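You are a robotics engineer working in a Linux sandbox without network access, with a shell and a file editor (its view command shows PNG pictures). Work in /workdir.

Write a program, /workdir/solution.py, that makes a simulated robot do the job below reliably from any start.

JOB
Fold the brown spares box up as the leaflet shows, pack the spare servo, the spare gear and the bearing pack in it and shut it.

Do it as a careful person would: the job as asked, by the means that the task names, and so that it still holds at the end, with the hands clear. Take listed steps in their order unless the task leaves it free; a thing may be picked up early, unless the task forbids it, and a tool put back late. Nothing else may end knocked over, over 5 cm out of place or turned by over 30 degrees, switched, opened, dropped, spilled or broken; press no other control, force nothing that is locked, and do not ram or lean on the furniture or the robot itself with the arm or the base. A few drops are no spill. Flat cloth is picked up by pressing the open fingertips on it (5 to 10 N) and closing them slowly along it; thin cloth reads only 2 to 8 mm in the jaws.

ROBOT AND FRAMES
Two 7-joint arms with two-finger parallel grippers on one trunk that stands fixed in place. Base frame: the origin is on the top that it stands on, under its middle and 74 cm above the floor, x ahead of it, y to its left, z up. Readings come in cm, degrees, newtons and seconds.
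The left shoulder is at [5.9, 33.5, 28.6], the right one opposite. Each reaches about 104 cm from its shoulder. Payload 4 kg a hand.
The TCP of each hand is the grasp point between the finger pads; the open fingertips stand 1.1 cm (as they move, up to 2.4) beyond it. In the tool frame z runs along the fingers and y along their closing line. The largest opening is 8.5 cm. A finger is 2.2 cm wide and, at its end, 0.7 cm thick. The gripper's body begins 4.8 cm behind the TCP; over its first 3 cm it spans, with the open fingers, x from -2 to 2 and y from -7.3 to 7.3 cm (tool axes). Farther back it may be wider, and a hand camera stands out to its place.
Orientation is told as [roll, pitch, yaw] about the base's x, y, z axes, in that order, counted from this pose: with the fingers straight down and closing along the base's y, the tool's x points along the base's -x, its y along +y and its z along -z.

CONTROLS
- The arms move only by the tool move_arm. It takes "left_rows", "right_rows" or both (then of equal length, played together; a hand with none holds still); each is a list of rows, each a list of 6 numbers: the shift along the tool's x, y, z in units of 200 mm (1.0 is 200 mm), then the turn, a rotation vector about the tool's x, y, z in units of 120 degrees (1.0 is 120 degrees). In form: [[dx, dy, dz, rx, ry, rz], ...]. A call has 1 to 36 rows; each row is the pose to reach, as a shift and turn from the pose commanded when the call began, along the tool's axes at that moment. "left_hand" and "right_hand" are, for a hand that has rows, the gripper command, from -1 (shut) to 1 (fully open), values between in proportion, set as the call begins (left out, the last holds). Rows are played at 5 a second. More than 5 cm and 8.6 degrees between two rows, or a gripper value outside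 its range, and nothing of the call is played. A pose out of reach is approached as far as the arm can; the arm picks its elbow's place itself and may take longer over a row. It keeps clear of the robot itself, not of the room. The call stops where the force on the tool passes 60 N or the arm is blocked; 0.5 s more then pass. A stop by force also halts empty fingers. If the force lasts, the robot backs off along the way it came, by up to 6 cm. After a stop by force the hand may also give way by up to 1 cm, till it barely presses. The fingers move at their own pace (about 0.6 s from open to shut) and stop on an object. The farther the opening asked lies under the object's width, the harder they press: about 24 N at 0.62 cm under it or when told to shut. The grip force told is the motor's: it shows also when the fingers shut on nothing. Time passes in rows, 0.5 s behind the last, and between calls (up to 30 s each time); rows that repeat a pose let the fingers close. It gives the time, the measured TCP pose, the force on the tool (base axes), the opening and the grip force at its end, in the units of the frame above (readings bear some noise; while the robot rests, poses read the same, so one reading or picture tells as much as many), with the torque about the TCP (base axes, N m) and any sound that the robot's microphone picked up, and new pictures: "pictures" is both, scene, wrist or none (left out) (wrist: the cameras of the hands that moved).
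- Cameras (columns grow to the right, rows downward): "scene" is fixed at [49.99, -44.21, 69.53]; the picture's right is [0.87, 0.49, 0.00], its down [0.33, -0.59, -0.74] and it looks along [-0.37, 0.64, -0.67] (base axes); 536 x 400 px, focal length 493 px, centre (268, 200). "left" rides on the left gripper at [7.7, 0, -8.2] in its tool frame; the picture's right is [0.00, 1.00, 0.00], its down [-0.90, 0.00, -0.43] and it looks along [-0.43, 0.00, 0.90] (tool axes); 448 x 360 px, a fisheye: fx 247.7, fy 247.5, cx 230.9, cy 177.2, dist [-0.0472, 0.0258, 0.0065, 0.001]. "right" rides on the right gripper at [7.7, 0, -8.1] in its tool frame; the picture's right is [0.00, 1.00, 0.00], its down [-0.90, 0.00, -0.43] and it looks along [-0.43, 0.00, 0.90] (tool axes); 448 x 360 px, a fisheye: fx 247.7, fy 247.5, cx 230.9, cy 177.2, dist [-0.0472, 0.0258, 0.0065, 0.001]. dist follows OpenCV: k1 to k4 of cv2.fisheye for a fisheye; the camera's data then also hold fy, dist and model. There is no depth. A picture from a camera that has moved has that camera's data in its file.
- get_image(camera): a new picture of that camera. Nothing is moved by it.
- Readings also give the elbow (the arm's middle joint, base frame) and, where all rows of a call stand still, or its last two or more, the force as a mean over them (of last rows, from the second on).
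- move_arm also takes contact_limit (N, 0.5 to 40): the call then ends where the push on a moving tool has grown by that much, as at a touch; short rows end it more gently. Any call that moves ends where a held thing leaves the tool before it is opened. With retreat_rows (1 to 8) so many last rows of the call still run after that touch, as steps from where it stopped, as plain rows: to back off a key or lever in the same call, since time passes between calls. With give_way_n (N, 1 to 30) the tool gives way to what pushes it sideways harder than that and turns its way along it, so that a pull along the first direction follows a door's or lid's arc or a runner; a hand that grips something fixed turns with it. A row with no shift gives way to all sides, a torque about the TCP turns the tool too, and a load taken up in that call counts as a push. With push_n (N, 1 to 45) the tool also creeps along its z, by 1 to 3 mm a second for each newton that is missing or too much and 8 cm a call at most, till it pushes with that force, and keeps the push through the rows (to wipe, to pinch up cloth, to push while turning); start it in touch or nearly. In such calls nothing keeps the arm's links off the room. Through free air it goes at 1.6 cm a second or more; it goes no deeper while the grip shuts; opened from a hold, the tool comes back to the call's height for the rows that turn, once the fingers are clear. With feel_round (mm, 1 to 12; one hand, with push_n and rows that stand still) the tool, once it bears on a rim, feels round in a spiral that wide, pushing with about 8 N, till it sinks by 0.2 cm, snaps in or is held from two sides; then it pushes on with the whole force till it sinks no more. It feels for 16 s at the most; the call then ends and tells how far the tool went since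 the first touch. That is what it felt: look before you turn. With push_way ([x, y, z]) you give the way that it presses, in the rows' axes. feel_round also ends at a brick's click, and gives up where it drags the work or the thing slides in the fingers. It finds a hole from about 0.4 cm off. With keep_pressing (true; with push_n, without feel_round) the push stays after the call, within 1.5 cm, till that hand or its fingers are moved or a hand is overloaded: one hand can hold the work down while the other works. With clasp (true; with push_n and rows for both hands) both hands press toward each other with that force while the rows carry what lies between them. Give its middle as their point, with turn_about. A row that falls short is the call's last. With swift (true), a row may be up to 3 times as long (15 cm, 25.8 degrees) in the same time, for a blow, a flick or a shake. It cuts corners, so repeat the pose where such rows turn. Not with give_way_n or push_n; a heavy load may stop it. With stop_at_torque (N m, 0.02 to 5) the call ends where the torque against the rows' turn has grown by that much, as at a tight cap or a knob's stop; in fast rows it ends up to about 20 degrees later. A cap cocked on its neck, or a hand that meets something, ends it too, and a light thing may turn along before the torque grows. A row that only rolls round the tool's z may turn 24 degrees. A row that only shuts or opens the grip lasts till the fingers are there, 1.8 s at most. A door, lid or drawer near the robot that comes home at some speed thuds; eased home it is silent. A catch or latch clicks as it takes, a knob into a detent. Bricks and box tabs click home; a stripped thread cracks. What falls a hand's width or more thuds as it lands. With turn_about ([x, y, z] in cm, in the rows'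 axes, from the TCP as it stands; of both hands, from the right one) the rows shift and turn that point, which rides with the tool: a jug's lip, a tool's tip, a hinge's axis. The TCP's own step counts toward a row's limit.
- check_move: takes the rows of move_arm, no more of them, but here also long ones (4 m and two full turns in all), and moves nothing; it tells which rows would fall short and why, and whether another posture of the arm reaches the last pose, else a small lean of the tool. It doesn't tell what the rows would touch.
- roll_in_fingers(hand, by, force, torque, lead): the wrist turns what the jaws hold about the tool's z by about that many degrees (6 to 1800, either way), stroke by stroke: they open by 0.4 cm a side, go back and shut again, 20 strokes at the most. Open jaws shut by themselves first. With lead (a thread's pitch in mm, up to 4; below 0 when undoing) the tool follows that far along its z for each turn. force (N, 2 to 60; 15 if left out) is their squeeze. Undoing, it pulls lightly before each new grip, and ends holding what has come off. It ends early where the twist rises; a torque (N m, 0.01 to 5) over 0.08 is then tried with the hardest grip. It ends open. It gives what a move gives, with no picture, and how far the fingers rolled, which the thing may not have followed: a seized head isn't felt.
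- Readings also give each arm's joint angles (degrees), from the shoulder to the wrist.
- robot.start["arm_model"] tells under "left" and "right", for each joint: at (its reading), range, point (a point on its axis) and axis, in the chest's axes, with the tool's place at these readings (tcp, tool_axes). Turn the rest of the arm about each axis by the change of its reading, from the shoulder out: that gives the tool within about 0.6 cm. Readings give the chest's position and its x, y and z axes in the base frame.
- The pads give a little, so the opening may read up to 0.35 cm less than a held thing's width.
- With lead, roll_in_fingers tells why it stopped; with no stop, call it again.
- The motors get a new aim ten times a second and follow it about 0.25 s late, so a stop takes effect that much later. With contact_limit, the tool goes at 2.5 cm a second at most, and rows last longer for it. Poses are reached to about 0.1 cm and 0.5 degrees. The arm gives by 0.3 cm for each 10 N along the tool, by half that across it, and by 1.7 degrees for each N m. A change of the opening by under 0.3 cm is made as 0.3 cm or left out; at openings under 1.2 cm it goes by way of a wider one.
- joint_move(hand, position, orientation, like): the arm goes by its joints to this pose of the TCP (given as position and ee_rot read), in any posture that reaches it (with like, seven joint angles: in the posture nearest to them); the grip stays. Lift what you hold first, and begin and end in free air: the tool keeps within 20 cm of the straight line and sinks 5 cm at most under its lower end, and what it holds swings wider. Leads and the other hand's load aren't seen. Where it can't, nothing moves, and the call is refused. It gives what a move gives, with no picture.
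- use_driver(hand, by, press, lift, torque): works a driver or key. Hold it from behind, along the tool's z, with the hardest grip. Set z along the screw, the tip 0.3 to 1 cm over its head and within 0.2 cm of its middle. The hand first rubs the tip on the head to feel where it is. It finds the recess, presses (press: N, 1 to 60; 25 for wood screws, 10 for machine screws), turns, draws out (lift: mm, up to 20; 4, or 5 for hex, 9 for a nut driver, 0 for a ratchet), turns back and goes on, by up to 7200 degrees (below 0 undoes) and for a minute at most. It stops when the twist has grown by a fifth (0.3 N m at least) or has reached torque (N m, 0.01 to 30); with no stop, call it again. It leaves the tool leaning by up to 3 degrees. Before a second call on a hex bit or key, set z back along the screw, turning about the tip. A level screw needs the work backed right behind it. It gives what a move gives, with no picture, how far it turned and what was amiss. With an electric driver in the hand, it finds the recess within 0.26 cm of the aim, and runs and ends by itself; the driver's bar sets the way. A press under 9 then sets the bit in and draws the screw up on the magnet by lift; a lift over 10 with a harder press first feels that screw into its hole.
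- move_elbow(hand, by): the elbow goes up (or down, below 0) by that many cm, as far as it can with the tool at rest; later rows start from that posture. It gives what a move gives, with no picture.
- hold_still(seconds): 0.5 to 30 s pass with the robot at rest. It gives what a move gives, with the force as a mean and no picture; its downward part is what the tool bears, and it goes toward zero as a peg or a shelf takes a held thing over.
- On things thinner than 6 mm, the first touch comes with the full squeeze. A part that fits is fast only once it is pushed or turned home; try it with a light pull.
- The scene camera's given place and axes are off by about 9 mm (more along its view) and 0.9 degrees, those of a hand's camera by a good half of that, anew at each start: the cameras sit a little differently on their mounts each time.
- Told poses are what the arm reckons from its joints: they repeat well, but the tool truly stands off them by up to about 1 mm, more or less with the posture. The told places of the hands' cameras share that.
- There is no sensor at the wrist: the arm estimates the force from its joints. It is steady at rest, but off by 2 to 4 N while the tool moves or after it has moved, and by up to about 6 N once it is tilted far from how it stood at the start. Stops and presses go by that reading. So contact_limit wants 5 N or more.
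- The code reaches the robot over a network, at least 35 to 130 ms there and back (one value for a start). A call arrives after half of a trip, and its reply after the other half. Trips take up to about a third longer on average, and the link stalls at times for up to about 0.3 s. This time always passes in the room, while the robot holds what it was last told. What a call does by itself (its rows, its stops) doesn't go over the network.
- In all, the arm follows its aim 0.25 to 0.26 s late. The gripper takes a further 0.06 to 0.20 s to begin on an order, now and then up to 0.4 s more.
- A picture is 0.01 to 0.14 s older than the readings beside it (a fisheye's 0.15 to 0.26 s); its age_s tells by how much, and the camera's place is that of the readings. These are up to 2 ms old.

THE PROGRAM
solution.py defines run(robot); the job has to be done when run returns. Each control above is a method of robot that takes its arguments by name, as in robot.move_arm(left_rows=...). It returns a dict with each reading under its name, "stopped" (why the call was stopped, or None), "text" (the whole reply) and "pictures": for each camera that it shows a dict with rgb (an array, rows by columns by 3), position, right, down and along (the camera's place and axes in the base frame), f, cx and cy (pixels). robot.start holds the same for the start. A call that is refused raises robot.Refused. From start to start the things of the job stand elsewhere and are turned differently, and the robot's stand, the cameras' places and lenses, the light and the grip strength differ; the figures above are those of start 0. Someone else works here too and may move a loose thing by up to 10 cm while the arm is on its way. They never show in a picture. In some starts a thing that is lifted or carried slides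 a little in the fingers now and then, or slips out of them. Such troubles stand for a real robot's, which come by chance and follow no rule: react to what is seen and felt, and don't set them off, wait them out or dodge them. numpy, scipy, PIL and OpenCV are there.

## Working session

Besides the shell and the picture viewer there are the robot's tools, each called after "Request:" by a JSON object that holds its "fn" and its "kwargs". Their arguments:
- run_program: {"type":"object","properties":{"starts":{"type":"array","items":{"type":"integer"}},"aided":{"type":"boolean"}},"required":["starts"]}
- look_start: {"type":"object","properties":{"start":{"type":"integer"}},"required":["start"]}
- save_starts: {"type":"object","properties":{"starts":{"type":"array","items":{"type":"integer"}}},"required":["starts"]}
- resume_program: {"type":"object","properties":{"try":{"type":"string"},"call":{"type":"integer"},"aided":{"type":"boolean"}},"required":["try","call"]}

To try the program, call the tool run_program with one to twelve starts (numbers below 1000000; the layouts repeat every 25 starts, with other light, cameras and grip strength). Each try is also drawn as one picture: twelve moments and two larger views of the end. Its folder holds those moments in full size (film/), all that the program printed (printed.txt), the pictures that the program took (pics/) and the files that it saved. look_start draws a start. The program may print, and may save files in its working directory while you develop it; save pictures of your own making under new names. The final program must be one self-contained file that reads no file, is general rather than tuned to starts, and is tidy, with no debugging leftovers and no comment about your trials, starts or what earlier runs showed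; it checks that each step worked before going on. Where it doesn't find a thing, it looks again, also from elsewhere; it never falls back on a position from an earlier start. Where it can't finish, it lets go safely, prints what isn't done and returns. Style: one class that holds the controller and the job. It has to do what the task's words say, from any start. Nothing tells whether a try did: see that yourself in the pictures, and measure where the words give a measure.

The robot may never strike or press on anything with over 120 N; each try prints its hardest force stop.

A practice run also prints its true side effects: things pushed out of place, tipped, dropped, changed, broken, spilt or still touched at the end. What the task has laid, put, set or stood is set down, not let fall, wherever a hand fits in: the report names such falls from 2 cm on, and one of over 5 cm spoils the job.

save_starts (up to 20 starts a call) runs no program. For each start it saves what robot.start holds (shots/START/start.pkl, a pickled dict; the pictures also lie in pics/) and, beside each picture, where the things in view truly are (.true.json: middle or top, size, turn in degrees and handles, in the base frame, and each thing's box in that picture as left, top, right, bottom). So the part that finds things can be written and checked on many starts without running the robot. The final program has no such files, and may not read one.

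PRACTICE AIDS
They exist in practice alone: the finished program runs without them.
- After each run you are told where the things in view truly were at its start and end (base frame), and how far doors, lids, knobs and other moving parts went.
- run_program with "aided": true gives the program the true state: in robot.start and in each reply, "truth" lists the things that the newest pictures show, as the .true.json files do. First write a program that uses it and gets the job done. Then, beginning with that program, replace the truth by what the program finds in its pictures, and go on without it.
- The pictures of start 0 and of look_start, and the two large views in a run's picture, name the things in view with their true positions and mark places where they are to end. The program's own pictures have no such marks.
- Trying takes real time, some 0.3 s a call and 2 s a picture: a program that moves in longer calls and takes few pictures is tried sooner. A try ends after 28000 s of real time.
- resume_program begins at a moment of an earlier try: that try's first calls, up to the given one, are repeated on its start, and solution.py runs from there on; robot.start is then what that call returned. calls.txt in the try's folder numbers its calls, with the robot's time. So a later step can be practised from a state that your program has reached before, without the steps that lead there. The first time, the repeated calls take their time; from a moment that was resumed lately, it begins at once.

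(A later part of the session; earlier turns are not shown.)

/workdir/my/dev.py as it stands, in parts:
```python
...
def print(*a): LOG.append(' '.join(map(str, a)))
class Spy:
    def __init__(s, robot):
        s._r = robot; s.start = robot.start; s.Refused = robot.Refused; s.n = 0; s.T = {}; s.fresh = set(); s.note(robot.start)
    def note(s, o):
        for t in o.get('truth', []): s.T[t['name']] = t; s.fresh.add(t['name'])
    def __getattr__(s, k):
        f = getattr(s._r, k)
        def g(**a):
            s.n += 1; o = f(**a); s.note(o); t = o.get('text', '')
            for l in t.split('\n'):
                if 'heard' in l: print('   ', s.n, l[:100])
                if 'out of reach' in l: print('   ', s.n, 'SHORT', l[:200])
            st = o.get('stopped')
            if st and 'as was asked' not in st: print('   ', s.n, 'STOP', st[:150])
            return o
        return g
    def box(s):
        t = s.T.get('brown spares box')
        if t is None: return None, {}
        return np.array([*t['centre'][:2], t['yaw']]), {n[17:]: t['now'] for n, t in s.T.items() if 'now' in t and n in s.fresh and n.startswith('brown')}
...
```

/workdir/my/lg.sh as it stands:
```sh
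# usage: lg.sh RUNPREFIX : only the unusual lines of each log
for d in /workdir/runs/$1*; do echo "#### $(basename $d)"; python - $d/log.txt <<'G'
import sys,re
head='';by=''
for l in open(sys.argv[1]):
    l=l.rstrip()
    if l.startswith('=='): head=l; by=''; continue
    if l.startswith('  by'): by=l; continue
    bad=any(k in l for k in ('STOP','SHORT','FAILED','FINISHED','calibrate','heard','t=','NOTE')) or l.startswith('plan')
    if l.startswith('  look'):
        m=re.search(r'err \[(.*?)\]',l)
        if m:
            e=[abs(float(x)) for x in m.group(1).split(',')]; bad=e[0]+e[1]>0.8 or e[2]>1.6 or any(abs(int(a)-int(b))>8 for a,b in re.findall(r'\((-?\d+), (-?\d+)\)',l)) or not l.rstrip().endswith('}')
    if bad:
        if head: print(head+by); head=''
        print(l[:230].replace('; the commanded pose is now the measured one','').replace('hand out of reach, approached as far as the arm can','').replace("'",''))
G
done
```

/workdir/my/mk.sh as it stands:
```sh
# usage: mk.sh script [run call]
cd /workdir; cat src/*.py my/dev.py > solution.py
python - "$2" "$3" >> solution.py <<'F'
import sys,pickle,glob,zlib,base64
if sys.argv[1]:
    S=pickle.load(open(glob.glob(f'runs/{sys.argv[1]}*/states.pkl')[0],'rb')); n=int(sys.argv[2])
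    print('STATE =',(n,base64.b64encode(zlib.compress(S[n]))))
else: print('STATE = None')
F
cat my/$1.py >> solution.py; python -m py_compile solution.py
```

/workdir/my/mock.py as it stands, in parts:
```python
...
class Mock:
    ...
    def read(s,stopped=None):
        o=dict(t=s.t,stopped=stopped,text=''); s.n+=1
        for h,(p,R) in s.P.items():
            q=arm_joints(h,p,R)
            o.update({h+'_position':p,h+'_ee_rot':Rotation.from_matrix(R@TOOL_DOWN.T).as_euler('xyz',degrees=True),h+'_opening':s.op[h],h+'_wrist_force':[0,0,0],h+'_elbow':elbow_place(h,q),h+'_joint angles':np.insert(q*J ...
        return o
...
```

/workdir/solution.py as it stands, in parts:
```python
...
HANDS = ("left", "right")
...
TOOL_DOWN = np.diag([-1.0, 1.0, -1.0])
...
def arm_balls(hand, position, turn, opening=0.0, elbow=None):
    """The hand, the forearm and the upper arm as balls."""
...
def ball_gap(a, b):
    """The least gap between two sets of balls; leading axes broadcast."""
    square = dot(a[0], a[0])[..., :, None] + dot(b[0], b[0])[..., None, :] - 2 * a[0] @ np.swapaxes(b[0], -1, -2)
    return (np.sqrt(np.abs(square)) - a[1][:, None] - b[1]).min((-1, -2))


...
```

Request:
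{"fn": "run_program", "kwargs": {"starts": [3,5,6,7,10,16], "aided": true}}

```text
start 3: the program ran to its end; ended at 1167 s after 676 calls; force stops 0; side effects: none; picture: runs/081_start3/film.png
truly, at the start (base frame, cm): brown spares box middle [16.5, 6.3, 0.2], turned -8.0 degrees; spare servo middle [6.4, -21.7, 1.0], turned -10.0 degrees; brown spares box inside top [16.6, 6.5, 0.3], turned -8.0 degrees; spare gear middle [18.0, -19.4, 1.0], turned -59.0 degrees; bearing pack middle [18.7, 55.1, 1.1], turned -132.0 degrees; brown spares box right front ear middle [27.0, -5.5, 0.2], turned to -0.0 degrees (shut 90.0, open 0.0); brown spares box right side middle [28.5, 4.6, 0.2], turned to 0.0 degrees (shut 90.0, open 0.0); brown spares box right lid wing middle [30.2, 24.5, 0.2], turned to 0.0 degrees (shut 90.0, open 0.0); brown spares box lid flap middle [20.5, 34.7, 0.2], turned to 0.0 degrees (shut 90.0, open 0.0); brown spares box right back ear middle [29.8, 14.5, 0.2], turned to 0.0 degrees (shut 90.0, open 0.0); brown spares box front wall middle [15.1, -3.7, 0.2], turned to -0.0 degrees (shut 90.0, open 0.0); brown spares box wall top middle [14.7, -6.4, 0.2], turned to -0.0 degrees (shut 90.0, open 0.0); brown spares box lid middle [19.3, 25.7, 0.2], turned to 0.0 degrees (shut 90.0, open 0.0); brown spares box inner wall middle [14.4, -9.1, 0.2], turned to 0.0 degrees (shut 90.0, open 0.0); brown spares box back wall middle [17.9, 16.3, 0.2], turned to -0.0 degrees (shut 90.0, open 0.0)
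truly, at the end (base frame, cm): brown spares box middle [22.6, -19.3, 0.2], turned -8.0 degrees; brown spares box inside top [22.6, -19.2, 0.3], turned -8.0 degrees
truly, parts that move: brown spares box right front ear turns from 90 (shut) to 0 (open) degrees: -0 at the start, -14 to 165.4 on the way, 89.6 at the end; brown spares box right side turns from 90 (shut) to 0 (open) degrees: 0 at the start, 0 to 141.3 on the way, 89.7 at the end; brown spares box right lid wing turns from 90 (shut) to 0 (open) degrees: 0 at the start, 0 to 160.7 on the way, 95.4 at the end; brown spares box lid flap turns from 90 (shut) to 0 (open) degrees: 0 at the start, 0 to 95.4 on the way, 84.6 at the end; brown spares box right back ear turns from 90 (shut) to 0 (open) degrees: 0 at the start, -14 to 157.5 on the way, 89.4 at the end; brown spares box front wall turns from 90 (shut) to 0 (open) degrees: -0 at the start, -0.5 to 91.1 on the way, 89.4 at the end; brown spares box wall top turns from 90 (shut) to 0 (open) degrees: -0 at the start, -0 to 108.4 on the way, 92.8 at the end; brown spares box lid turns from 90 (shut) to 0 (open) degrees: 0 at the start, -0.4 to 95 on the way, 95 at the end
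FINISHED

start 5: the program ran to its end; ended at 1225 s after 707 calls; force stops 0; side effects: none; picture: runs/081_start5/film.png
truly, at the start (base frame, cm): brown spares box middle [20.2, -8.5, 0.2], turned 166.0 degrees; spare servo middle [33.0, 15.0, 1.0], turned -37.0 degrees; brown spares box inside top [20.1, -8.6, 0.3], turned 166.0 degrees; spare gear middle [11.2, 24.6, 1.0], turned 98.0 degrees; bearing pack middle [23.4, -55.9, 1.1], turned 122.0 degrees; box leaflet middle [50.0, -18.7, 13.3], turned -93.0 degrees; brown spares box left front ear middle [34.3, -1.4, 0.2], turned to -0.0 degrees (shut 90.0, open 0.0); brown spares box left lid wing middle [26.1, -30.5, 0.2], turned to 0.0 degrees (shut 90.0, open 0.0); brown spares box left side middle [31.9, -11.4, 0.2], turned to 0.0 degrees (shut 90.0, open 0.0); brown spares box inner wall middle [23.9, 6.6, 0.2], turned to 0.0 degrees (shut 90.0, open 0.0); brown spares box wall top middle [23.2, 4.0, 0.2], turned to -0.0 degrees (shut 90.0, open 0.0); brown spares box left back ear middle [29.4, -21.1, 0.2], turned to 0.0 degrees (shut 90.0, open 0.0); brown spares box front wall middle [22.6, 1.3, 0.2], turned to -0.0 degrees (shut 90.0, open 0.0)
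truly, at the end (base frame, cm): brown spares box inside top [35.3, 24.4, 0.3], turned 136.0 degrees; box leaflet middle [50.0, -18.7, 13.3], turned -93.0 degrees
truly, parts that move: brown spares box left front ear turns from 90 (shut) to 0 (open) degrees: -0 at the start, -10.8 to 158.6 on the way, 89.6 at the end; brown spares box left lid wing turns from 90 (shut) to 0 (open) degrees: 0 at the start, 0 to 158.4 on the way, 94.1 at the end; brown spares box left side turns from 90 (shut) to 0 (open) degrees: 0 at the start, 0 to 139.7 on the way, 89.8 at the end; brown spares box inner wall turns from 90 (shut) to 0 (open) degrees: 0 at the start, -1.7 to 125.2 on the way, 96 at the end; brown spares box wall top turns from 90 (shut) to 0 (open) degrees: -0 at the start, -0 to 84.9 on the way, 83.1 at the end; brown spares box left back ear turns from 90 (shut) to 0 (open) degrees: 0 at the start, -10.8 to 157.8 on the way, 89.4 at the end; brown spares box front wall turns from 90 (shut) to 0 (open) degrees: -0 at the start, -0.6 to 91.6 on the way, 89.4 at the end; brown spares box right front ear turns from 90 (shut) to 0 (open) degrees: -0 at the start, -12.3 to 156.3 on the way, 89.6 at the end
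FINISHED

start 6: the program ran to its end; ended at 299 s after 151 calls; force stops 0; side effects: none; picture: runs/081_start6/film.png
truly, at the start (base frame, cm): brown spares box middle [8.8, -17.6, 0.2], turned 168.0 degrees; spare servo middle [24.5, 16.8, 1.0], turned 75.0 degrees; brown spares box inside top [8.8, -17.8, 0.3], turned 168.0 degrees; spare gear middle [7.3, 9.0, 1.0], turned -72.0 degrees; bearing pack middle [21.6, -44.3, 1.1], turned -123.0 degrees; box leaflet middle [43.7, -11.5, 13.3], turned -75.0 degrees; brown spares box left front ear middle [22.8, -10.2, 0.2], turned to -0.0 degrees (shut 90.0, open 0.0); brown spares box left side middle [20.6, -20.2, 0.2], turned to 0.0 degrees (shut 90.0, open 0.0); brown spares box inner wall middle [12.1, -2.5, 0.2], turned to 0.0 degrees (shut 90.0, open 0.0); brown spares box wall top middle [11.6, -5.1, 0.2], turned to -0.0 degrees (shut 90.0, open 0.0); brown spares box front wall middle [11.0, -7.8, 0.2], turned to -0.0 degrees (shut 90.0, open 0.0); brown spares box left back ear middle [18.5, -30.0, 0.2], turned to 0.0 degrees (shut 90.0, open 0.0)
truly, at the end (base frame, cm): brown spares box middle [14.9, 31.7, 0.2], turned 135.0 degrees; spare servo middle [38.2, -42.0, 1.0], turned 0.0 degrees; brown spares box inside top [14.7, 31.6, 0.3], turned 135.0 degrees; spare gear middle [30.0, -50.0, 1.0], turned 165.0 degrees; bearing pack middle [21.9, -58.0, 1.1], turned -120.0 degrees; brown spares box left side middle [22.2, 24.3, 2.4], turned to 70.9 degrees (shut 90.0, open 0.0); brown spares box left back ear middle [15.0, 17.3, 2.4], turned to 0.0 degrees (shut 90.0, open 0.0); brown spares box left front ear middle [29.5, 31.5, 2.4], turned to 0.0 degrees (shut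 90.0, open 0.0); brown spares box back wall middle [7.7, 24.7, 0.2], turned to -0.0 degrees (shut 90.0, open 0.0); brown spares box front wall middle [22.0, 38.8, 0.2], turned to 0.1 degrees (shut 90.0, open 0.0); brown spares box wall top middle [24.0, 40.7, 0.2], turned to 0.0 degrees (shut 90.0, open 0.0); brown spares box inner wall middle [25.9, 42.6, 0.2], turned to -0.0 degrees (shut 90.0, open 0.0); brown spares box left lid wing middle [8.4, 9.9, 0.2], turned to 0.0 degrees (shut 90.0, open 0.0); brown spares box lid middle [0.9, 17.9, 0.2], turned to 0.0 degrees (shut 90.0, open 0.0); brown spares box right side middle [6.4, 40.3, 0.2], turned to 0.1 degrees (shut 90.0, open 0.0); brown spares box right back ear middle [-0.7, 33.3, 0.2], turned to 0.1 degrees (shut 90.0, open 0.0)
truly, parts that move: brown spares box left front ear turns from 90 (shut) to 0 (open) degrees: -0 at the start, -0 to -0 on the way, 0 at the end; brown spares box left side turns from 90 (shut) to 0 (open) degrees: 0 at the start, 0 to 120.2 on the way, 70.9 at the end; brown spares box inner wall turns from 90 (shut) to 0 (open) degrees: 0 at the start, 0 to 0 on the way, -0 at the end; brown spares box wall top turns from 90 (shut) to 0 (open) degrees: -0 at the start, -0 to -0 on the way, 0 at the end; brown spares box front wall turns from 90 (shut) to 0 (open) degrees: -0 at the start, -0 to 0.1 on the way, 0.1 at the end; brown spares box left back ear turns from 90 (shut) to 0 (open) degrees: 0 at the start, 0 to 0 on the way, 0 at the end; brown spares box right front ear turns from 90 (shut) to 0 (open) degrees: -0 at the start, -0 to 0.1 on the way, 0.1 at the end; brown spares box right side turns from 90 (shut) to 0 (open) degrees: 0 at the start, 0 to 0.1 on the way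, 0.1 at the end
UNFINISHED Unfinished('the right arm was stopped on its way (out of reach)') 151 ['do_steps:1932', 'fold_next:1889', 'engage:1757', 'reach_station:1751', 'tow:1597', 'make_room:1266', 'park:1261', 'travel:1249']

start 7: the program ran to its end; ended at 1196 s after 674 calls; force stops 0; side effects: none; picture: runs/081_start7/film.png
truly, at the start (base frame, cm): brown spares box middle [13.7, 17.5, 0.2], turned -6.0 degrees; spare servo middle [26.9, -15.2, 1.0], turned -175.0 degrees; brown spares box inside top [13.7, 17.7, 0.3], turned -6.0 degrees; spare gear middle [12.2, -15.5, 1.0], turned -3.0 degrees; bearing pack middle [19.7, 57.5, 1.1], turned -43.0 degrees; brown spares box right front ear middle [24.5, 6.0, 0.2], turned to -0.0 degrees (shut 90.0, open 0.0); brown spares box right side middle [25.7, 16.1, 0.2], turned to 0.0 degrees (shut 90.0, open 0.0); brown spares box wall top middle [12.3, 4.8, 0.2], turned to -0.0 degrees (shut 90.0, open 0.0); brown spares box inner wall middle [12.0, 2.1, 0.2], turned to 0.0 degrees (shut 90.0, open 0.0); brown spares box front wall middle [12.6, 7.5, 0.2], turned to -0.0 degrees (shut 90.0, open 0.0); brown spares box right back ear middle [26.8, 26.1, 0.2], turned to 0.0 degrees (shut 90.0, open 0.0); brown spares box right lid wing middle [26.9, 36.1, 0.2], turned to 0.0 degrees (shut 90.0, open 0.0); brown spares box lid flap middle [16.9, 46.0, 0.2], turned to 0.0 degrees (shut 90.0, open 0.0); brown spares box back wall middle [14.8, 27.5, 0.2], turned to -0.0 degrees (shut 90.0, open 0.0)
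truly, at the end (base frame, cm): 
truly, parts that move: brown spares box right front ear turns from 90 (shut) to 0 (open) degrees: -0 at the start, -13.5 to 163.9 on the way, 89.6 at the end; brown spares box right side turns from 90 (shut) to 0 (open) degrees: 0 at the start, 0 to 141 on the way, 89.6 at the end; brown spares box wall top turns from 90 (shut) to 0 (open) degrees: -0 at the start, -2.1 to 85.1 on the way, 82.1 at the end; brown spares box inner wall turns from 90 (shut) to 0 (open) degrees: 0 at the start, 0 to 126.2 on the way, 97.9 at the end; brown spares box front wall turns from 90 (shut) to 0 (open) degrees: -0 at the start, -0.9 to 91.2 on the way, 89.5 at the end; brown spares box right back ear turns from 90 (shut) to 0 (open) degrees: 0 at the start, -13.5 to 159 on the way, 89.6 at the end; brown spares box right lid wing turns from 90 (shut) to 0 (open) degrees: 0 at the start, 0 to 156.8 on the way, 93.9 at the end; brown spares box lid flap turns from 90 (shut) to 0 (open) degrees: 0 at the start, 0 to 95.1 on the way, 84 at the end
FINISHED

start 10: the program ran to its end; ended at 1296 s after 699 calls; force stops 0; side effects: none; picture: runs/081_start10/film.png
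truly, at the start (base frame, cm): brown spares box middle [5.9, -13.8, 0.2], turned -178.0 degrees; spare servo middle [0.0, 17.6, 1.0], turned 65.0 degrees; spare gear middle [9.7, 23.5, 1.0], turned 166.0 degrees; bearing pack middle [20.2, -61.3, 1.1], turned -19.0 degrees; box leaflet middle [39.0, -23.3, 13.3], turned -107.0 degrees; brown spares box left side middle [18.0, -13.5, 0.2], turned to 0.0 degrees (shut 90.0, open 0.0); brown spares box left front ear middle [17.6, -3.2, 0.2], turned to -0.0 degrees (shut 90.0, open 0.0); brown spares box left back ear middle [18.3, -23.5, 0.2], turned to 0.0 degrees (shut 90.0, open 0.0)
truly, at the end (base frame, cm): brown spares box inside top [32.9, 22.1, 0.3], turned 137.0 degrees; box leaflet middle [39.0, -23.3, 13.3], turned -107.0 degrees
truly, parts that move: brown spares box left side turns from 90 (shut) to 0 (open) degrees: 0 at the start, 0 to 138.5 on the way, 89.6 at the end; brown spares box left front ear turns from 90 (shut) to 0 (open) degrees: -0 at the start, -8.3 to 161.1 on the way, 89.6 at the end; brown spares box left back ear turns from 90 (shut) to 0 (open) degrees: 0 at the start, -8.3 to 155.7 on the way, 89.4 at the end; brown spares box inner wall turns from 90 (shut) to 0 (open) degrees: 0 at the start, 0 to 123.7 on the way, 100.9 at the end; brown spares box wall top turns from 90 (shut) to 0 (open) degrees: -0 at the start, -0 to 80.4 on the way, 78.4 at the end; brown spares box front wall turns from 90 (shut) to 0 (open) degrees: -0 at the start, -0.3 to 91.5 on the way, 89.6 at the end; brown spares box right front ear turns from 90 (shut) to 0 (open) degrees: -0 at the start, -6.8 to 155.2 on the way, 89.6 at the end; brown spares box right side turns from 90 (shut) to 0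 (open) degrees: 0 at the start, 0 to 137.8 on the way, 89.6 at the end
FINISHED

start 16: the program ran to its end; ended at 1242 s after 737 calls; force stops 0; side effects: none; picture: runs/081_start16/film.png
truly, at the start (base frame, cm): brown spares box middle [27.2, 38.5, 0.2], turned 151.0 degrees; spare servo middle [31.5, 63.1, 1.0], turned 170.0 degrees; brown spares box inside top [27.1, 38.4, 0.3], turned 151.0 degrees; spare gear middle [46.9, 57.7, 1.0], turned -30.0 degrees; bearing pack middle [12.6, 7.8, 1.1], turned 143.0 degrees; box leaflet middle [31.6, -3.4, 13.3], turned -150.0 degrees; brown spares box inner wall middle [34.8, 52.0, 0.2], turned to 0.0 degrees (shut 90.0, open 0.0); brown spares box wall top middle [33.5, 49.7, 0.2], turned to -0.0 degrees (shut 90.0, open 0.0); brown spares box left front ear middle [42.7, 41.6, 0.2], turned to -0.0 degrees (shut 90.0, open 0.0); brown spares box front wall middle [32.1, 47.3, 0.2], turned to -0.0 degrees (shut 90.0, open 0.0); brown spares box left lid wing middle [27.1, 15.7, 0.2], turned to 0.0 degrees (shut 90.0, open 0.0); brown spares box right front ear middle [21.7, 53.3, 0.2], turned to -0.0 degrees (shut 90.0, open 0.0); brown spares box left back ear middle [32.8, 23.9, 0.2], turned to 0.0 degrees (shut 90.0, open 0.0); brown spares box left side middle [37.7, 32.6, 0.2], turned to 0.0 degrees (shut 90.0, open 0.0); brown spares box lid flap middle [13.2, 13.4, 0.2], turned to 0.0 degrees (shut 90.0, open 0.0); brown spares box lid middle [17.6, 21.4, 0.2], turned to 0.0 degrees (shut 90.0, open 0.0)
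truly, at the end (base frame, cm): brown spares box middle [34.0, 26.7, 0.2], turned -59.0 degrees; brown spares box inside top [34.1, 26.8, 0.3], turned -59.0 degrees; box leaflet middle [31.6, -3.5, 13.3], turned -150.0 degrees; brown spares box right side middle [38.9, 18.4, 2.6], turned to 89.6 degrees (shut 90.0, open 0.0); brown spares box right lid wing middle [39.0, 19.1, 2.8], turned to 93.8 degrees (shut 90.0, open 0.0); brown spares box wall top middle [27.6, 22.9, 5.0], turned to 84.8 degrees (shut 90.0, open 0.0); brown spares box front wall middle [27.3, 22.8, 2.6], turned to 89.5 degrees (shut 90.0, open 0.0); brown spares box inner wall middle [27.9, 23.1, 2.7], turned to 95.5 degrees (shut 90.0, open 0.0)
truly, parts that move: brown spares box inner wall turns from 90 (shut) to 0 (open) degrees: 0 at the start, 0 to 123.9 on the way, 95.5 at the end; brown spares box wall top turns from 90 (shut) to 0 (open) degrees: -0 at the start, -0 to 89 on the way, 84.8 at the end; brown spares box left front ear turns from 90 (shut) to 0 (open) degrees: -0 at the start, -4 to 157.4 on the way, 89.6 at the end; brown spares box front wall turns from 90 (shut) to 0 (open) degrees: -0 at the start, -0 to 91.4 on the way, 89.5 at the end; brown spares box left lid wing turns from 90 (shut) to 0 (open) degrees: 0 at the start, 0 to 156.9 on the way, 93 at the end; brown spares box right front ear turns from 90 (shut) to 0 (open) degrees: -0 at the start, -9.8 to 157.3 on the way, 89.6 at the end; brown spares box left back ear turns from 90 (shut) to 0 (open) degrees: 0 at the start, -4 to 151.3 on the way, 89.5 at the end; brown spares box left side turns from 90 (shut) to 0 (open) degrees: 0 at the start, 0 to 136.1 on the way, 89.6 at the end
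FINISHED
```

```bash
cd /workdir; sh my/lg.sh 081 | cut -c1-260
```

```text
#### 081_start10
plan [  6. -14. 182.] 62s  | [ 12.  -6. 182.] ls:5 | [ 33.  19. 137.] rs:8 lbe:1 lfe:2 rbe:4 rfe:3 iw:2 fw:6 wt:5 llw:6 rlw:6 | [ 39.  22. 137.] lf:4 bw:2 | [ 33.  22. 137.] lid:6
== 96 left side t=193  by right x -1.0 0.0 0.0 z 0.0 0.0 -1.0 hold 3.6 3.6 3.0 z -0.2 -0.2 -0.9
    112 STOP stopped in row 4 (left hand): the arm was blocked (arm near the other arm)
    113 STOP stopped in row 3 (left hand): the arm was blocked (arm near the other arm)
  edge False 1.09 lag 0.0 z 0.17 F -0.7 1.2 NOTE
    114 STOP stopped in row 2 (left hand): the arm was blocked (arm near the other arm)
    116 STOP stopped in row 3 (left hand): the arm was blocked (arm near the other arm)
  FAILED left side
== 383 wall top t=700  by right x -0.0 -1.0 -0.0 z 0.4 -0.0 -0.9 hold 0.0 5.9 2.6 z -0.0 -0.6 -0.8
    427 heard: click, click
  look 436 [ 33.1  19.6 138. ] err [0.14, -0.01, -0.12]  {wt: (90, 80), fw: (90, 90)}
== 436 left lid wing t=798  by right x 1.0 -0.0 0.0 z 0.0 0.0 -1.0 hold 3.0 16.6 3.0 z 0.0 0.6 -0.8
  look 471 [ 33.1  19.6 138. ] err [0.06, -0.13, -0.43]  {wt: (90, 80), llw: (100, 96)}
== 471 right lid wing t=869  by right x 1.0 -0.0 0.0 z 0.0 0.0 -1.0 hold -4.5 19.6 2.6 z 0.0 0.6 -0.8
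  look 504 [ 33.1  19.6 138. ] err [0.02, -0.01, -0.03]  {wt: (90, 80), rlw: (90, 96)}
== 504 lid flap t=930  by left x 0.0 1.0 0.0 z 0.0 0.0 -1.0 hold -0.6 15.9 2.8 z 0.2 0.2 -0.9
  look 560 [ 38.8  22.4 137. ] err [0.07, -0.21, 0.59]  {wt: (90, 80), lf: (49, 49)}
== 560 back wall t=1006  by right x -0.0 -1.0 0.0 z 0.0 0.0 -1.0 hold -2.0 -1.0 2.9 z -0.4 0.4 -0.8
  look 586 [ 38.9  22.3 137. ] err [-0.12, -0.06, 0.85]  {iw: (90, 99), wt: (90, 80), bw: (36, 38), lid: (7, 4)}
== 664 lid t=1204  by right x 0.0 1.0 -0.3 z -0.0 -0.3 -1.0 hold -0.0 -4.8 7.2 z 0.0 0.5 -0.9
  look 695 [ 33.   22.2 137. ] err [-0.05, 0.07, -0.02]  {iw: (90, 101), wt: (90, 78), bw: (86, 88), lid: (90, 94)}
FINISHED
t=1296 calls=699 real=822
#### 081_start16
plan [ 27.  39. 151.] 44s  | [ 27.  37. 151.] ls:6 | [ 39.  33. 121.] rs:7 rfe:2 lfe:2 lbe:6 | [ 33.  24. 301.] rbe:3 iw:3 fw:4 wt:6 lf:3 rlw:5 llw:6 bw:4 lid:5
== 133 right side t=217  by left x 1.0 -0.0 -0.0 z 0.0 0.2 -1.0 hold -3.6 3.6 2.9 z 0.2 -0.2 -0.9
  look 184 [ 39.7  32.9 120. ] err [-0.04, -0.03, 0.72]  {rs: (74, 83)}
== 257 right back ear t=443
  look 317 [ 42.3  49.9 178. ] err [0.6, -0.04, -1.67]  {rs: (74, 83)}
  look 327 [  46.4   43.  -143. ] err [0.44, 0.29, -0.96]  {rs: (74, 83)}
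== 428 wall top t=676  by right x -0.0 -1.0 0.0 z 0.0 0.0 -1.0 hold 0.0 5.9 3.0 z -0.0 -0.6 -0.8
    460 heard: click, click
== 505 right lid wing t=796  by left x 1.0 -0.0 0.0 z 0.0 0.0 -1.0 hold -4.5 19.6 2.6 z 0.0 0.6 -0.8
    518 STOP stopped in row 8 (right hand): the arm was blocked (hand on something outside)
  edge False -1.55 lag 0.35 z -0.02 F 5.6 4.4 NOTE
  FAILED right lid wing
== 702 lid t=1152  by left x 0.0 0.9 -0.5 z -0.0 -0.5 -0.9 hold -0.0 -4.8 7.2 z 0.0 0.5 -0.9
FINISHED
t=1242 calls=737 real=781
#### 081_start3
plan [17.  6. -8.] 58s  | [23.  9. -8.] rs:2 ls:6 rfe:1 rbe:6 | [ 20. -15. -53.] lbe:2 lfe:2 | [ 20.  -9. -53.] iw:7 fw:6 wt:2 | [ 21. -10.  -8.] rlw:2 lf:7 llw:3 bw:6 | [ 23. -19.  -8.] lid:8
    20 STOP stopped in row 5 (left hand): the held thing left the tool
== 279 inner wall t=508  by left x -0.0 -1.0 -0.0 z 0.2 0.0 -1.0 hold 0.8 4.5 2.9 z -0.3 0.0 -0.9
  look 334 [ 19.6  -8.5 -53. ] err [0.03, -0.07, -0.27]  {wt: (0, 61), iw: (73, 4)}
== 334 front wall t=579  by left x 1.0 -0.0 0.2 z 0.2 -0.0 -1.0 hold 0.0 5.4 2.6 z -0.0 -0.6 -0.8
  look 361 [ 19.6  -8.5 -53. ] err [0.11, 0.11, -0.36]  {fw: (46, 47), wt: (0, 28), iw: (35, 3)}
== 361 wall top t=622  by left x -0.0 -1.0 -0.0 z 0.2 -0.0 -1.0 hold 0.0 5.9 3.0 z -0.0 -0.6 -0.8
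    409 heard: click, click
== 539 back wall t=900  by left x -0.0 -1.0 0.0 z -0.2 0.0 -1.0 hold 1.0 -1.0 2.9 z -0.4 0.4 -0.8
  look 564 [ 20.8 -10.1  -9. ] err [0.0, -0.0, 0.46]  {lid: (10, 0), bw: (33, 41)}
== 640 lid t=1078  by left x 0.0 1.0 -0.3 z -0.0 -0.3 -1.0 hold 1.1 -4.8 6.9 z -0.5 0.4 -0.8
FINISHED
t=1166 calls=676 real=768
#### 081_start5
plan [ 20.  -9. 166.] 77s  | [ 25.  12. 166.] ls:2 rs:2 lbe:4 lfe:2 | [ 38.  18. 136.] rfe:1 rbe:5 iw:4 fw:6 wt:7 llw:4 rlw:2 lf:5 bw:3 | [ 35.  24. 136.] lid:6
== 363 wall top t=642  by left x -0.0 -1.0 -0.0 z 0.2 -0.0 -1.0 hold 1.0 5.5 2.9 z -0.4 -0.4 -0.8
    396 heard: click, click
== 444 right lid wing t=778  by right x 1.0 -0.0 -0.0 z -0.0 -0.2 -1.0 hold -3.6 17.4 2.9 z 0.2 0.2 -0.9
  look 482 [ 38.5  19.1 137. ] err [-0.01, 0.01, 0.56]  {rlw: (86, 95)}
== 482 lid flap t=839  by right x -0.0 -1.0 -0.0 z 0.2 -0.0 -1.0 hold -0.0 15.1 3.0 z 0.0 0.6 -0.8
  look 516 [ 38.5  19.2 137. ] err [0.16, -0.27, 0.19]  {lf: (42, 42), rlw: (86, 95)}
== 516 back wall t=882  by right x -0.0 -1.0 0.0 z 0.0 0.0 -1.0 hold -2.0 -1.0 2.9 z -0.4 0.4 -0.8
  look 541 [ 38.6  19.1 138. ] err [0.21, 0.2, -0.0]  {bw: (34, 38), lf: (42, 54), lid: (5, 0)}
== 598 pack bearing pack
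  NOTE seek 617 bearing pack
== 671 lid t=1130  by right x 0.0 1.0 -0.3 z -0.0 -0.3 -1.0 hold -0.0 -4.8 7.2 z 0.0 0.5 -0.9
FINISHED
t=1225 calls=707 real=822
#### 081_start6
plan [  9. -17. 168.] 45s  | [  9. -17. 168.] ls:10 | [ 36.  31. 108.] rs:7 rfe:2 lfe:3 lbe:6 | [ 24.  22. 303.] rbe:7 iw:3 fw:3 wt:6 lf:3 llw:6 rlw:7 bw:3 | [ 27.  22. 303.] lid:6
== 98 left side t=187  by left x -1.0 0.0 0.0 z 0.0 0.0 -1.0 hold 4.4 -3.0 2.9 z -0.6 0.0 -0.8
    121 SHORT left : row 23 (row 23: the arm would meet the other arm; short by 0.6 cm and 0.0 degrees)
    123 SHORT left : row 1 (row 1: the arm would meet the other arm; short by 1.4 cm and 0.0 degrees)
  FAILED left side
== 131 left side t=248
plan [  9. -18. 168.] 12s  | [33. 33. 93.] rs:5 ls:3 lfe:3 rfe:3 lbe:6 | [ 24.  21. 303.] rbe:7 iw:4 fw:3 wt:6 lf:3 llw:6 rlw:7 bw:3 | [ 27.  21. 303.] lid:6
    146 SHORT right : row 1 (row 1: the arm would meet the other arm; short by 3.2 cm and 0.0 degrees)
    151 SHORT right : row 1 (row 1: the arm would meet the other arm; short by 2.2 cm and 3.0 degrees)
UNFINISHED Unfinished(the right arm was stopped on its way (out of reach)) 151 [do_steps:1932, fold_next:1889, engage:1757, reach_station:1751, tow:1597, make_room:1266, park:1261, travel:1249]
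t=299 calls=151 real=223
#### 081_start7
plan [14. 17. -6.] 59s  | [23. 10. -6.] rs:3 ls:4 rfe:1 rbe:6 | [  23.    2. -186.] lfe:1 lbe:1 iw:5 | [ 20.  -4. 129.] fw:6 wt:2 | [  20.    5. -171.] llw:3 lf:6 rlw:4 bw:6 | [  23.   17. -171.] lid:8
== 193 right back ear t=362  by right x 0.0 1.0 0.0 z 0.0 0.0 -1.0 hold -4.6 2.4 2.9 z 0.2 0.2 -0.9
    212 SHORT right : row 1 (row 1: the arm would meet the other arm; short by 0.7 cm and 0.0 degrees)
== 379 wall top t=672  by right x -0.0 -1.0 -0.0 z 0.2 -0.0 -1.0 hold 0.0 5.9 3.0 z -0.0 -0.6 -0.8
    407 heard: click, click
== 639 lid t=1110  by right x 0.0 1.0 -0.3 z -0.0 -0.3 -1.0 hold -1.1 -4.8 6.9 z 0.5 0.4 -0.8
FINISHED
t=1196 calls=674 real=742
```

```bash
cd /workdir && python - <<'E'
s=open('my/dev.py').read()
s=s.replace("""            st = o.get('stopped')
""","""            st = o.get('stopped')
            if 'other arm' in t and k != 'check_move': print('    NOTE', gapinfo(o))
""")
s=s.replace("class Spy:","""def gapinfo(o):
    B = []
    for h in HANDS:
        R = Rotation.from_euler('xyz', o[h + '_ee_rot'], degrees=True).as_matrix() @ TOOL_DOWN; p = np.array(o[h + '_position'])
        B.append((arm_balls(h, p, R, o[h + '_opening'], np.array(o[h + '_elbow'])), arm_balls(h, p, R, o[h + '_opening'])))
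    g = cdist(B[0][0][0], B[1][0][0]) - B[0][0][1][:, None] - B[1][0][1]; i, j = np.unravel_index(np.argmin(g), g.shape)
    return f'gap {g.min():.1f} balls {i} {j} model {ball_gap(B[0][1], B[1][1]):.1f} j3 {o["left_joint angles"][2]} {o["right_joint angles"][2]}'
class Spy:""",1)
open('my/dev.py','w').write(s)
E
sh my/mk.sh x5 081_start10 96; cp solution.py my/s10.py; python - <<'E'
import pickle,glob,sys
sys.path.insert(0,'/workdir')
print(open('/workdir/runs/081_start3/log.txt').read()[:1500])
E
grep -A4 "== 598" runs/081_start5/log.txt
```

```text
plan [17.  6. -8.] 58s  | [23.  9. -8.] rs:2 ls:6 rfe:1 rbe:6 | [ 20. -15. -53.] lbe:2 lfe:2 | [ 20.  -9. -53.] iw:7 fw:6 wt:2 | [ 21. -10.  -8.] rlw:2 lf:7 llw:3 bw:6 | [ 23. -19.  -8.] lid:8
    20 STOP stopped in row 5 (left hand): the held thing left the tool; the commanded pose is now the measured one
  carry 31 spare servo [  7. -22.  -7.] -> [-10.6 -21.   -0.6] True ([-10.7, -20.6, 1.0], 0)
  carry 50 spare gear [ 18. -19.   0.] -> [22. 66.  0.] True ([21.9, 65.8, 1.0], 0)
  tow 66 [17.  6. -8.] -> [22.9  9.6 -9.4] goal [23.  9. -8.]
== 96 right side t=177
  by left x 1.0 -0.0 0.0 z 0.0 0.0 -1.0 hold -5.3 0.0 2.9 z 0.3 -0.0 -0.9
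  hold [-0.02, 0.01] [ -1.4 -12.   39. ] 
  edge True -0.14 lag 0.84 z 0.08 F 12.4 0.0 
  look 131 [ 22.6   9.8 -10. ] err [0.08, 0.09, 0.42]  {'rs': (85, 84)}
== 131 left side t=240
  by right x -1.0 0.0 0.0 z 0.0 0.0 -1.0 hold 4.0 4.0 2.9 z -0.4 -0.4 -0.8
  hold [0.01, 0.03] [-0.9  1.  37.5] 
  edge True -0.02 lag 0.92 z 0.0 F 13.7 3.1 
  look 165 [22.8  9.7 -9. ] err [0.04, 0.12, -0.02]  {'ls': (84, 83)}
== 165 right front ear t=296
  by right x 0.7 0.7 0.0 z 0.0 0.0 -1.0 hold -3.0 11.0 2.9 z -0.4 -0.4 -0.8
  hold [0.01, 0.02] [ 1.8  0.9 40.5] 
  look 189 [ 22.6   9.8 -10. ] err [0.1, 0.02, 0.07]  {'rfe': (95, 99)}
== 189 right back ear t=344
  by left x 0.7 -0.7 0.0 z 0.0 0.0 -1.0 hold -4.6 2.4 2.9 z 0.2 0.2 -0.9
  hold [0.01, 0.01] [-2.4 -9.7 37.4] 
  look 213 [ 22.6   9.8 -10. ] err [0.09, 0.03, 0.24]  {'rbe': (96, 94)}
== 213 left back e
== 598 pack bearing pack
  NOTE seek 617 bearing pack
  carry 671 bearing pack [ 23. -56. -59.] -> [ 33.   29.  -31.3] True ([32.9, 28.5, 1.4], 0)
== 671 lid t=1130
  by right x 0.0 1.0 -0.3 z -0.0 -0.3 -1.0 hold -0.0 -4.8 7.2 z 0.0 0.5 -0.9
```

Request:
{"fn": "resume_program", "kwargs": {"try": "081_start10", "call": 96, "aided": true}}

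```text
start 10: the program ran to its end; ended at 264 s after 30 calls; force stops 0; side effects: none; picture: runs/082_start10/film.png
truly, at the start (base frame, cm): brown spares box middle [5.9, -13.8, 0.2], turned -178.0 degrees; spare servo middle [0.0, 17.6, 1.0], turned 65.0 degrees; spare gear middle [9.7, 23.5, 1.0], turned 166.0 degrees; bearing pack middle [20.2, -61.3, 1.1], turned -19.0 degrees; box leaflet middle [39.0, -23.3, 13.3], turned -107.0 degrees; brown spares box left side middle [18.0, -13.5, 0.2], turned to 0.0 degrees (shut 90.0, open 0.0); brown spares box left front ear middle [17.6, -3.2, 0.2], turned to -0.0 degrees (shut 90.0, open 0.0); brown spares box left back ear middle [18.3, -23.5, 0.2], turned to 0.0 degrees (shut 90.0, open 0.0)
truly, at the end (base frame, cm): brown spares box middle [12.4, -5.9, 0.2], turned -177.0 degrees; spare servo middle [-2.1, 22.2, 1.0], turned -60.0 degrees; brown spares box inside top [12.4, -6.1, 0.3], turned -177.0 degrees; spare gear middle [22.1, -50.0, 1.0], turned 106.0 degrees; bearing pack middle [20.2, -61.3, 1.1], turned -19.0 degrees; brown spares box left side middle [22.4, -5.4, 2.6], turned to 82.6 degrees (shut 90.0, open 0.0); brown spares box back wall middle [12.9, -16.0, 0.2], turned to 0.0 degrees (shut 90.0, open 0.0); brown spares box right side middle [0.4, -6.5, 0.2], turned to 0.3 degrees (shut 90.0, open 0.0); brown spares box right back ear middle [0.9, -16.6, 0.2], turned to 0.3 degrees (shut 90.0, open 0.0); brown spares box left back ear middle [22.9, -15.4, 2.5], turned to -0.9 degrees (shut 90.0, open 0.0); brown spares box left front ear middle [21.9, 4.8, 2.5], turned to -0.8 degrees (shut 90.0, open 0.0); brown spares box front wall middle [11.9, 4.1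, 0.2], turned to 0.0 degrees (shut 90.0, open 0.0); brown spares box right front ear middle [-0.1, 3.7, 0.2], turned to -0.0 degrees (shut 90.0, open 0.0); brown spares box lid middle [13.4, -25.5, 0.2], turned to -0.0 degrees (shut 90.0, open 0.0); brown spares box wall top middle [11.8, 6.9, 0.2], turned to -0.0 degrees (shut 90.0, open 0.0); box leaflet middle [39.0, -23.3, 13.3], turned -107.0 degrees
truly, parts that move: brown spares box left side turns from 90 (shut) to 0 (open) degrees: 0 at the start, 0 to 138.7 on the way, 82.6 at the end; brown spares box left front ear turns from 90 (shut) to 0 (open) degrees: -0 at the start, -8.7 to -0 on the way, -0.8 at the end; brown spares box left back ear turns from 90 (shut) to 0 (open) degrees: 0 at the start, -8.7 to 0.3 on the way, -0.9 at the end; brown spares box inner wall turns from 90 (shut) to 0 (open) degrees: 0 at the start, 0 to 0 on the way, -0 at the end; brown spares box wall top turns from 90 (shut) to 0 (open) degrees: -0 at the start, -0 to -0 on the way, -0 at the end; brown spares box front wall turns from 90 (shut) to 0 (open) degrees: -0 at the start, -0 to 0.1 on the way, 0 at the end; brown spares box right front ear turns from 90 (shut) to 0 (open) degrees: -0 at the start, -0 to -0 on the way, -0 at the end; brown spares box right side turns from 90 (shut) to 0 (open) degrees: 0 at the start, 0 to 0.3 on the way, 0.3 at the end
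FINISHED
```

```bash
cd /workdir && cat runs/082*/log.txt | cut -c1-190;  sh my/mk.sh x5 081_start6 98
```

```text
== 96 left side t=193
  by right x -1.0 0.0 0.0 z 0.0 0.0 -1.0 hold 3.6 3.6 3.0 z -0.2 -0.2 -0.9
  hold [0.0, 0.0] [  1.5 -11.3  37.6] 
    NOTE gap 3.9 balls 30 29 model 5.3 j3 -26.0 11.0
    17 STOP stopped in row 2 (left hand): the arm was blocked (arm near the other arm); the commanded pose is now the measured one
  edge False 1.3 lag 0.0 z 0.04 F -1.5 0.9 NOTE
  look 30 [  12.4   -5.9 -177. ] err [0.07, -0.07, -0.17]  {'ls': (84, 83)}
('left side', True)
FINISHED
t=263 calls=30 real=40
```

Request:
{"fn": "resume_program", "kwargs": {"try": "081_start6", "call": 98, "aided": true}}

```text
start 6: the program ran to its end; ended at 251 s after 34 calls; force stops 0; side effects: none; picture: runs/083_start6/film.png
truly, at the start (base frame, cm): brown spares box middle [8.8, -17.6, 0.2], turned 168.0 degrees; spare servo middle [24.5, 16.8, 1.0], turned 75.0 degrees; brown spares box inside top [8.8, -17.8, 0.3], turned 168.0 degrees; spare gear middle [7.3, 9.0, 1.0], turned -72.0 degrees; bearing pack middle [21.6, -44.3, 1.1], turned -123.0 degrees; box leaflet middle [43.7, -11.5, 13.3], turned -75.0 degrees; brown spares box left front ear middle [22.8, -10.2, 0.2], turned to -0.0 degrees (shut 90.0, open 0.0); brown spares box left side middle [20.6, -20.2, 0.2], turned to 0.0 degrees (shut 90.0, open 0.0); brown spares box inner wall middle [12.1, -2.5, 0.2], turned to 0.0 degrees (shut 90.0, open 0.0); brown spares box wall top middle [11.6, -5.1, 0.2], turned to -0.0 degrees (shut 90.0, open 0.0); brown spares box front wall middle [11.0, -7.8, 0.2], turned to -0.0 degrees (shut 90.0, open 0.0); brown spares box left back ear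 middle [18.5, -30.0, 0.2], turned to 0.0 degrees (shut 90.0, open 0.0)
truly, at the end (base frame, cm): brown spares box middle [8.8, -17.6, 0.2], turned 168.0 degrees; spare servo middle [38.2, -42.0, 1.0], turned 0.0 degrees; brown spares box inside top [8.8, -17.8, 0.3], turned 168.0 degrees; spare gear middle [30.0, -50.0, 1.0], turned 165.0 degrees; bearing pack middle [21.9, -58.0, 1.1], turned -120.0 degrees; brown spares box left side middle [19.2, -19.9, 2.3], turned to 65.1 degrees (shut 90.0, open 0.0); brown spares box right side middle [-3.0, -15.0, 0.2], turned to 0.1 degrees (shut 90.0, open 0.0); brown spares box front wall middle [11.0, -7.8, 0.2], turned to 0.0 degrees (shut 90.0, open 0.0); brown spares box right front ear middle [-0.8, -5.0, 0.2], turned to 0.0 degrees (shut 90.0, open 0.0); brown spares box wall top middle [11.6, -5.1, 0.2], turned to -0.0 degrees (shut 90.0, open 0.0); brown spares box left back ear middle [17.1, -29.7, 2.3], turned to 0.0 degrees (shut 90.0, open 0.0); brown spares box left front ear middle [21.4, -9.9, 2.3], turned to 0.0 degrees (shut 90.0, open 0.0); brown spares box inner wall middle [12.1, -2.5, 0.2], turned to -0.0 degrees (shut 90.0, open 0.0); brown spares box back wall middle [6.7, -27.5, 0.2], turned to 0.0 degrees (shut 90.0, open 0.0); brown spares box right back ear middle [-5.1, -24.8, 0.2], turned to 0.1 degrees (shut 90.0, open 0.0); box leaflet middle [43.7, -11.5, 13.3], turned -75.0 degrees
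truly, parts that move: brown spares box left front ear turns from 90 (shut) to 0 (open) degrees: -0 at the start, -0 to -0 on the way, 0 at the end; brown spares box left side turns from 90 (shut) to 0 (open) degrees: 0 at the start, 0 to 110.9 on the way, 65.1 at the end; brown spares box inner wall turns from 90 (shut) to 0 (open) degrees: 0 at the start, 0 to 0 on the way, -0 at the end; brown spares box wall top turns from 90 (shut) to 0 (open) degrees: -0 at the start, -0 to -0 on the way, -0 at the end; brown spares box front wall turns from 90 (shut) to 0 (open) degrees: -0 at the start, -0 to -0 on the way, 0 at the end; brown spares box left back ear turns from 90 (shut) to 0 (open) degrees: 0 at the start, 0 to 0 on the way, 0 at the end; brown spares box right side turns from 90 (shut) to 0 (open) degrees: 0 at the start, 0 to 0.1 on the way, 0.1 at the end; brown spares box back wall turns from 90 (shut) to 0 (open) degrees: -0 at the start, -0 to 0.1 on the way, 0 at the end
FINISHED
```

```bash
cd /workdir && cat runs/083*/log.txt | cut -c1-190
```

```text
== 98 left side t=187
  by left x -1.0 0.0 0.0 z 0.0 0.0 -1.0 hold 4.4 -3.0 2.9 z -0.6 0.0 -0.8
  hold [0.02, 0.0] [ 2.7  2.2 38.3] 
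  edge True -0.07 lag 1.06 z 0.01 F 14.8 0.6 
    24 SHORT left hand out of reach, approached as far as the arm can: row 21 (row 21: the arm would meet the other arm; short by 0.4 cm and 0.0 degrees)
    NOTE gap 3.8 balls 25 34 model 7.9 j3 -24.8 -37.9
    26 SHORT left hand out of reach, approached as far as the arm can: row 1 (row 1: the arm would meet the other arm; short by 2.0 cm and 0.0 degrees)
    NOTE gap 3.8 balls 25 34 model 7.8 j3 -24.8 -37.9
  look 34 [  8.8 -17.6 168. ] err [0.09, 0.04, -0.12]  {'ls': (68, 65)}
  FAILED left side
('left side', False)
FINISHED
t=251 calls=34 real=37
```

```bash
cd /workdir; ls; ls src my; wc -l src/*.py; ls runs | tail -20
```

```text
__pycache__
my
pics
runs
shots
solution.py
src
start0
my:
after.txt
before.txt
blobs.pkl
dev.py
e1.py
e10.py
e11.py
e12.py
e13.py
e14.py
e15.py
e16.py
e17.py
e18.py
e19.py
e2.py
e20.py
e21.py
e22.py
e23.py
e24.py
e25.py
e26.py
e27.py
e28.py
e29.py
e3.py
e30.py
e31.py
e32.py
e33.py
e34.py
e35.py
e36.py
e37.py
e38.py
e4.py
e5.py
e6.py
e7.py
e8.py
e9.py
ed.py
g1.py
hands.png
jt.py
jv.py
last.sh
lay.py
leafA.png
leafB.png
lg.sh
lib0.py
m.png
m2.png
mk.sh
mock.py
mont.py
o0.png
o1.png
o1.txt
o2.png
o2.txt
off.py
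orthoall.png
p1.py
p2.py
p3.py
s10.py
scenes.png
scenes2.png
src_old
t1.py
t2.py
t3.py
t4.py
t5.py
t6.py
t7.py
t8.py
t9.py
tile.py
v1.py
v10.py
v2.py
v3.py
v5.py
v6.py
v7.py
v8.py
v9.py
world.pkl
x1.py
x2.py
x3.py
x4.py
x5.py
x6.py

src:
a_geom.py
b_moves.py
b_vision.py
c_ctrl.py
d_plan.py
e_see.py
f_job.py
g_end.py
   302 src/a_geom.py
   294 src/b_moves.py
   419 src/b_vision.py
   261 src/c_ctrl.py
   171 src/d_plan.py
   130 src/e_see.py
   362 src/f_job.py
    26 src/g_end.py
  1965 total
072_start14
073_start0
074_start14
075_start14
076_start14
076_start2
076_start3
076_start5
077_start14
078_start14
079_start14
080_start14
081_start10
081_start16
081_start3
081_start5
081_start6
081_start7
082_start10
083_start6
```

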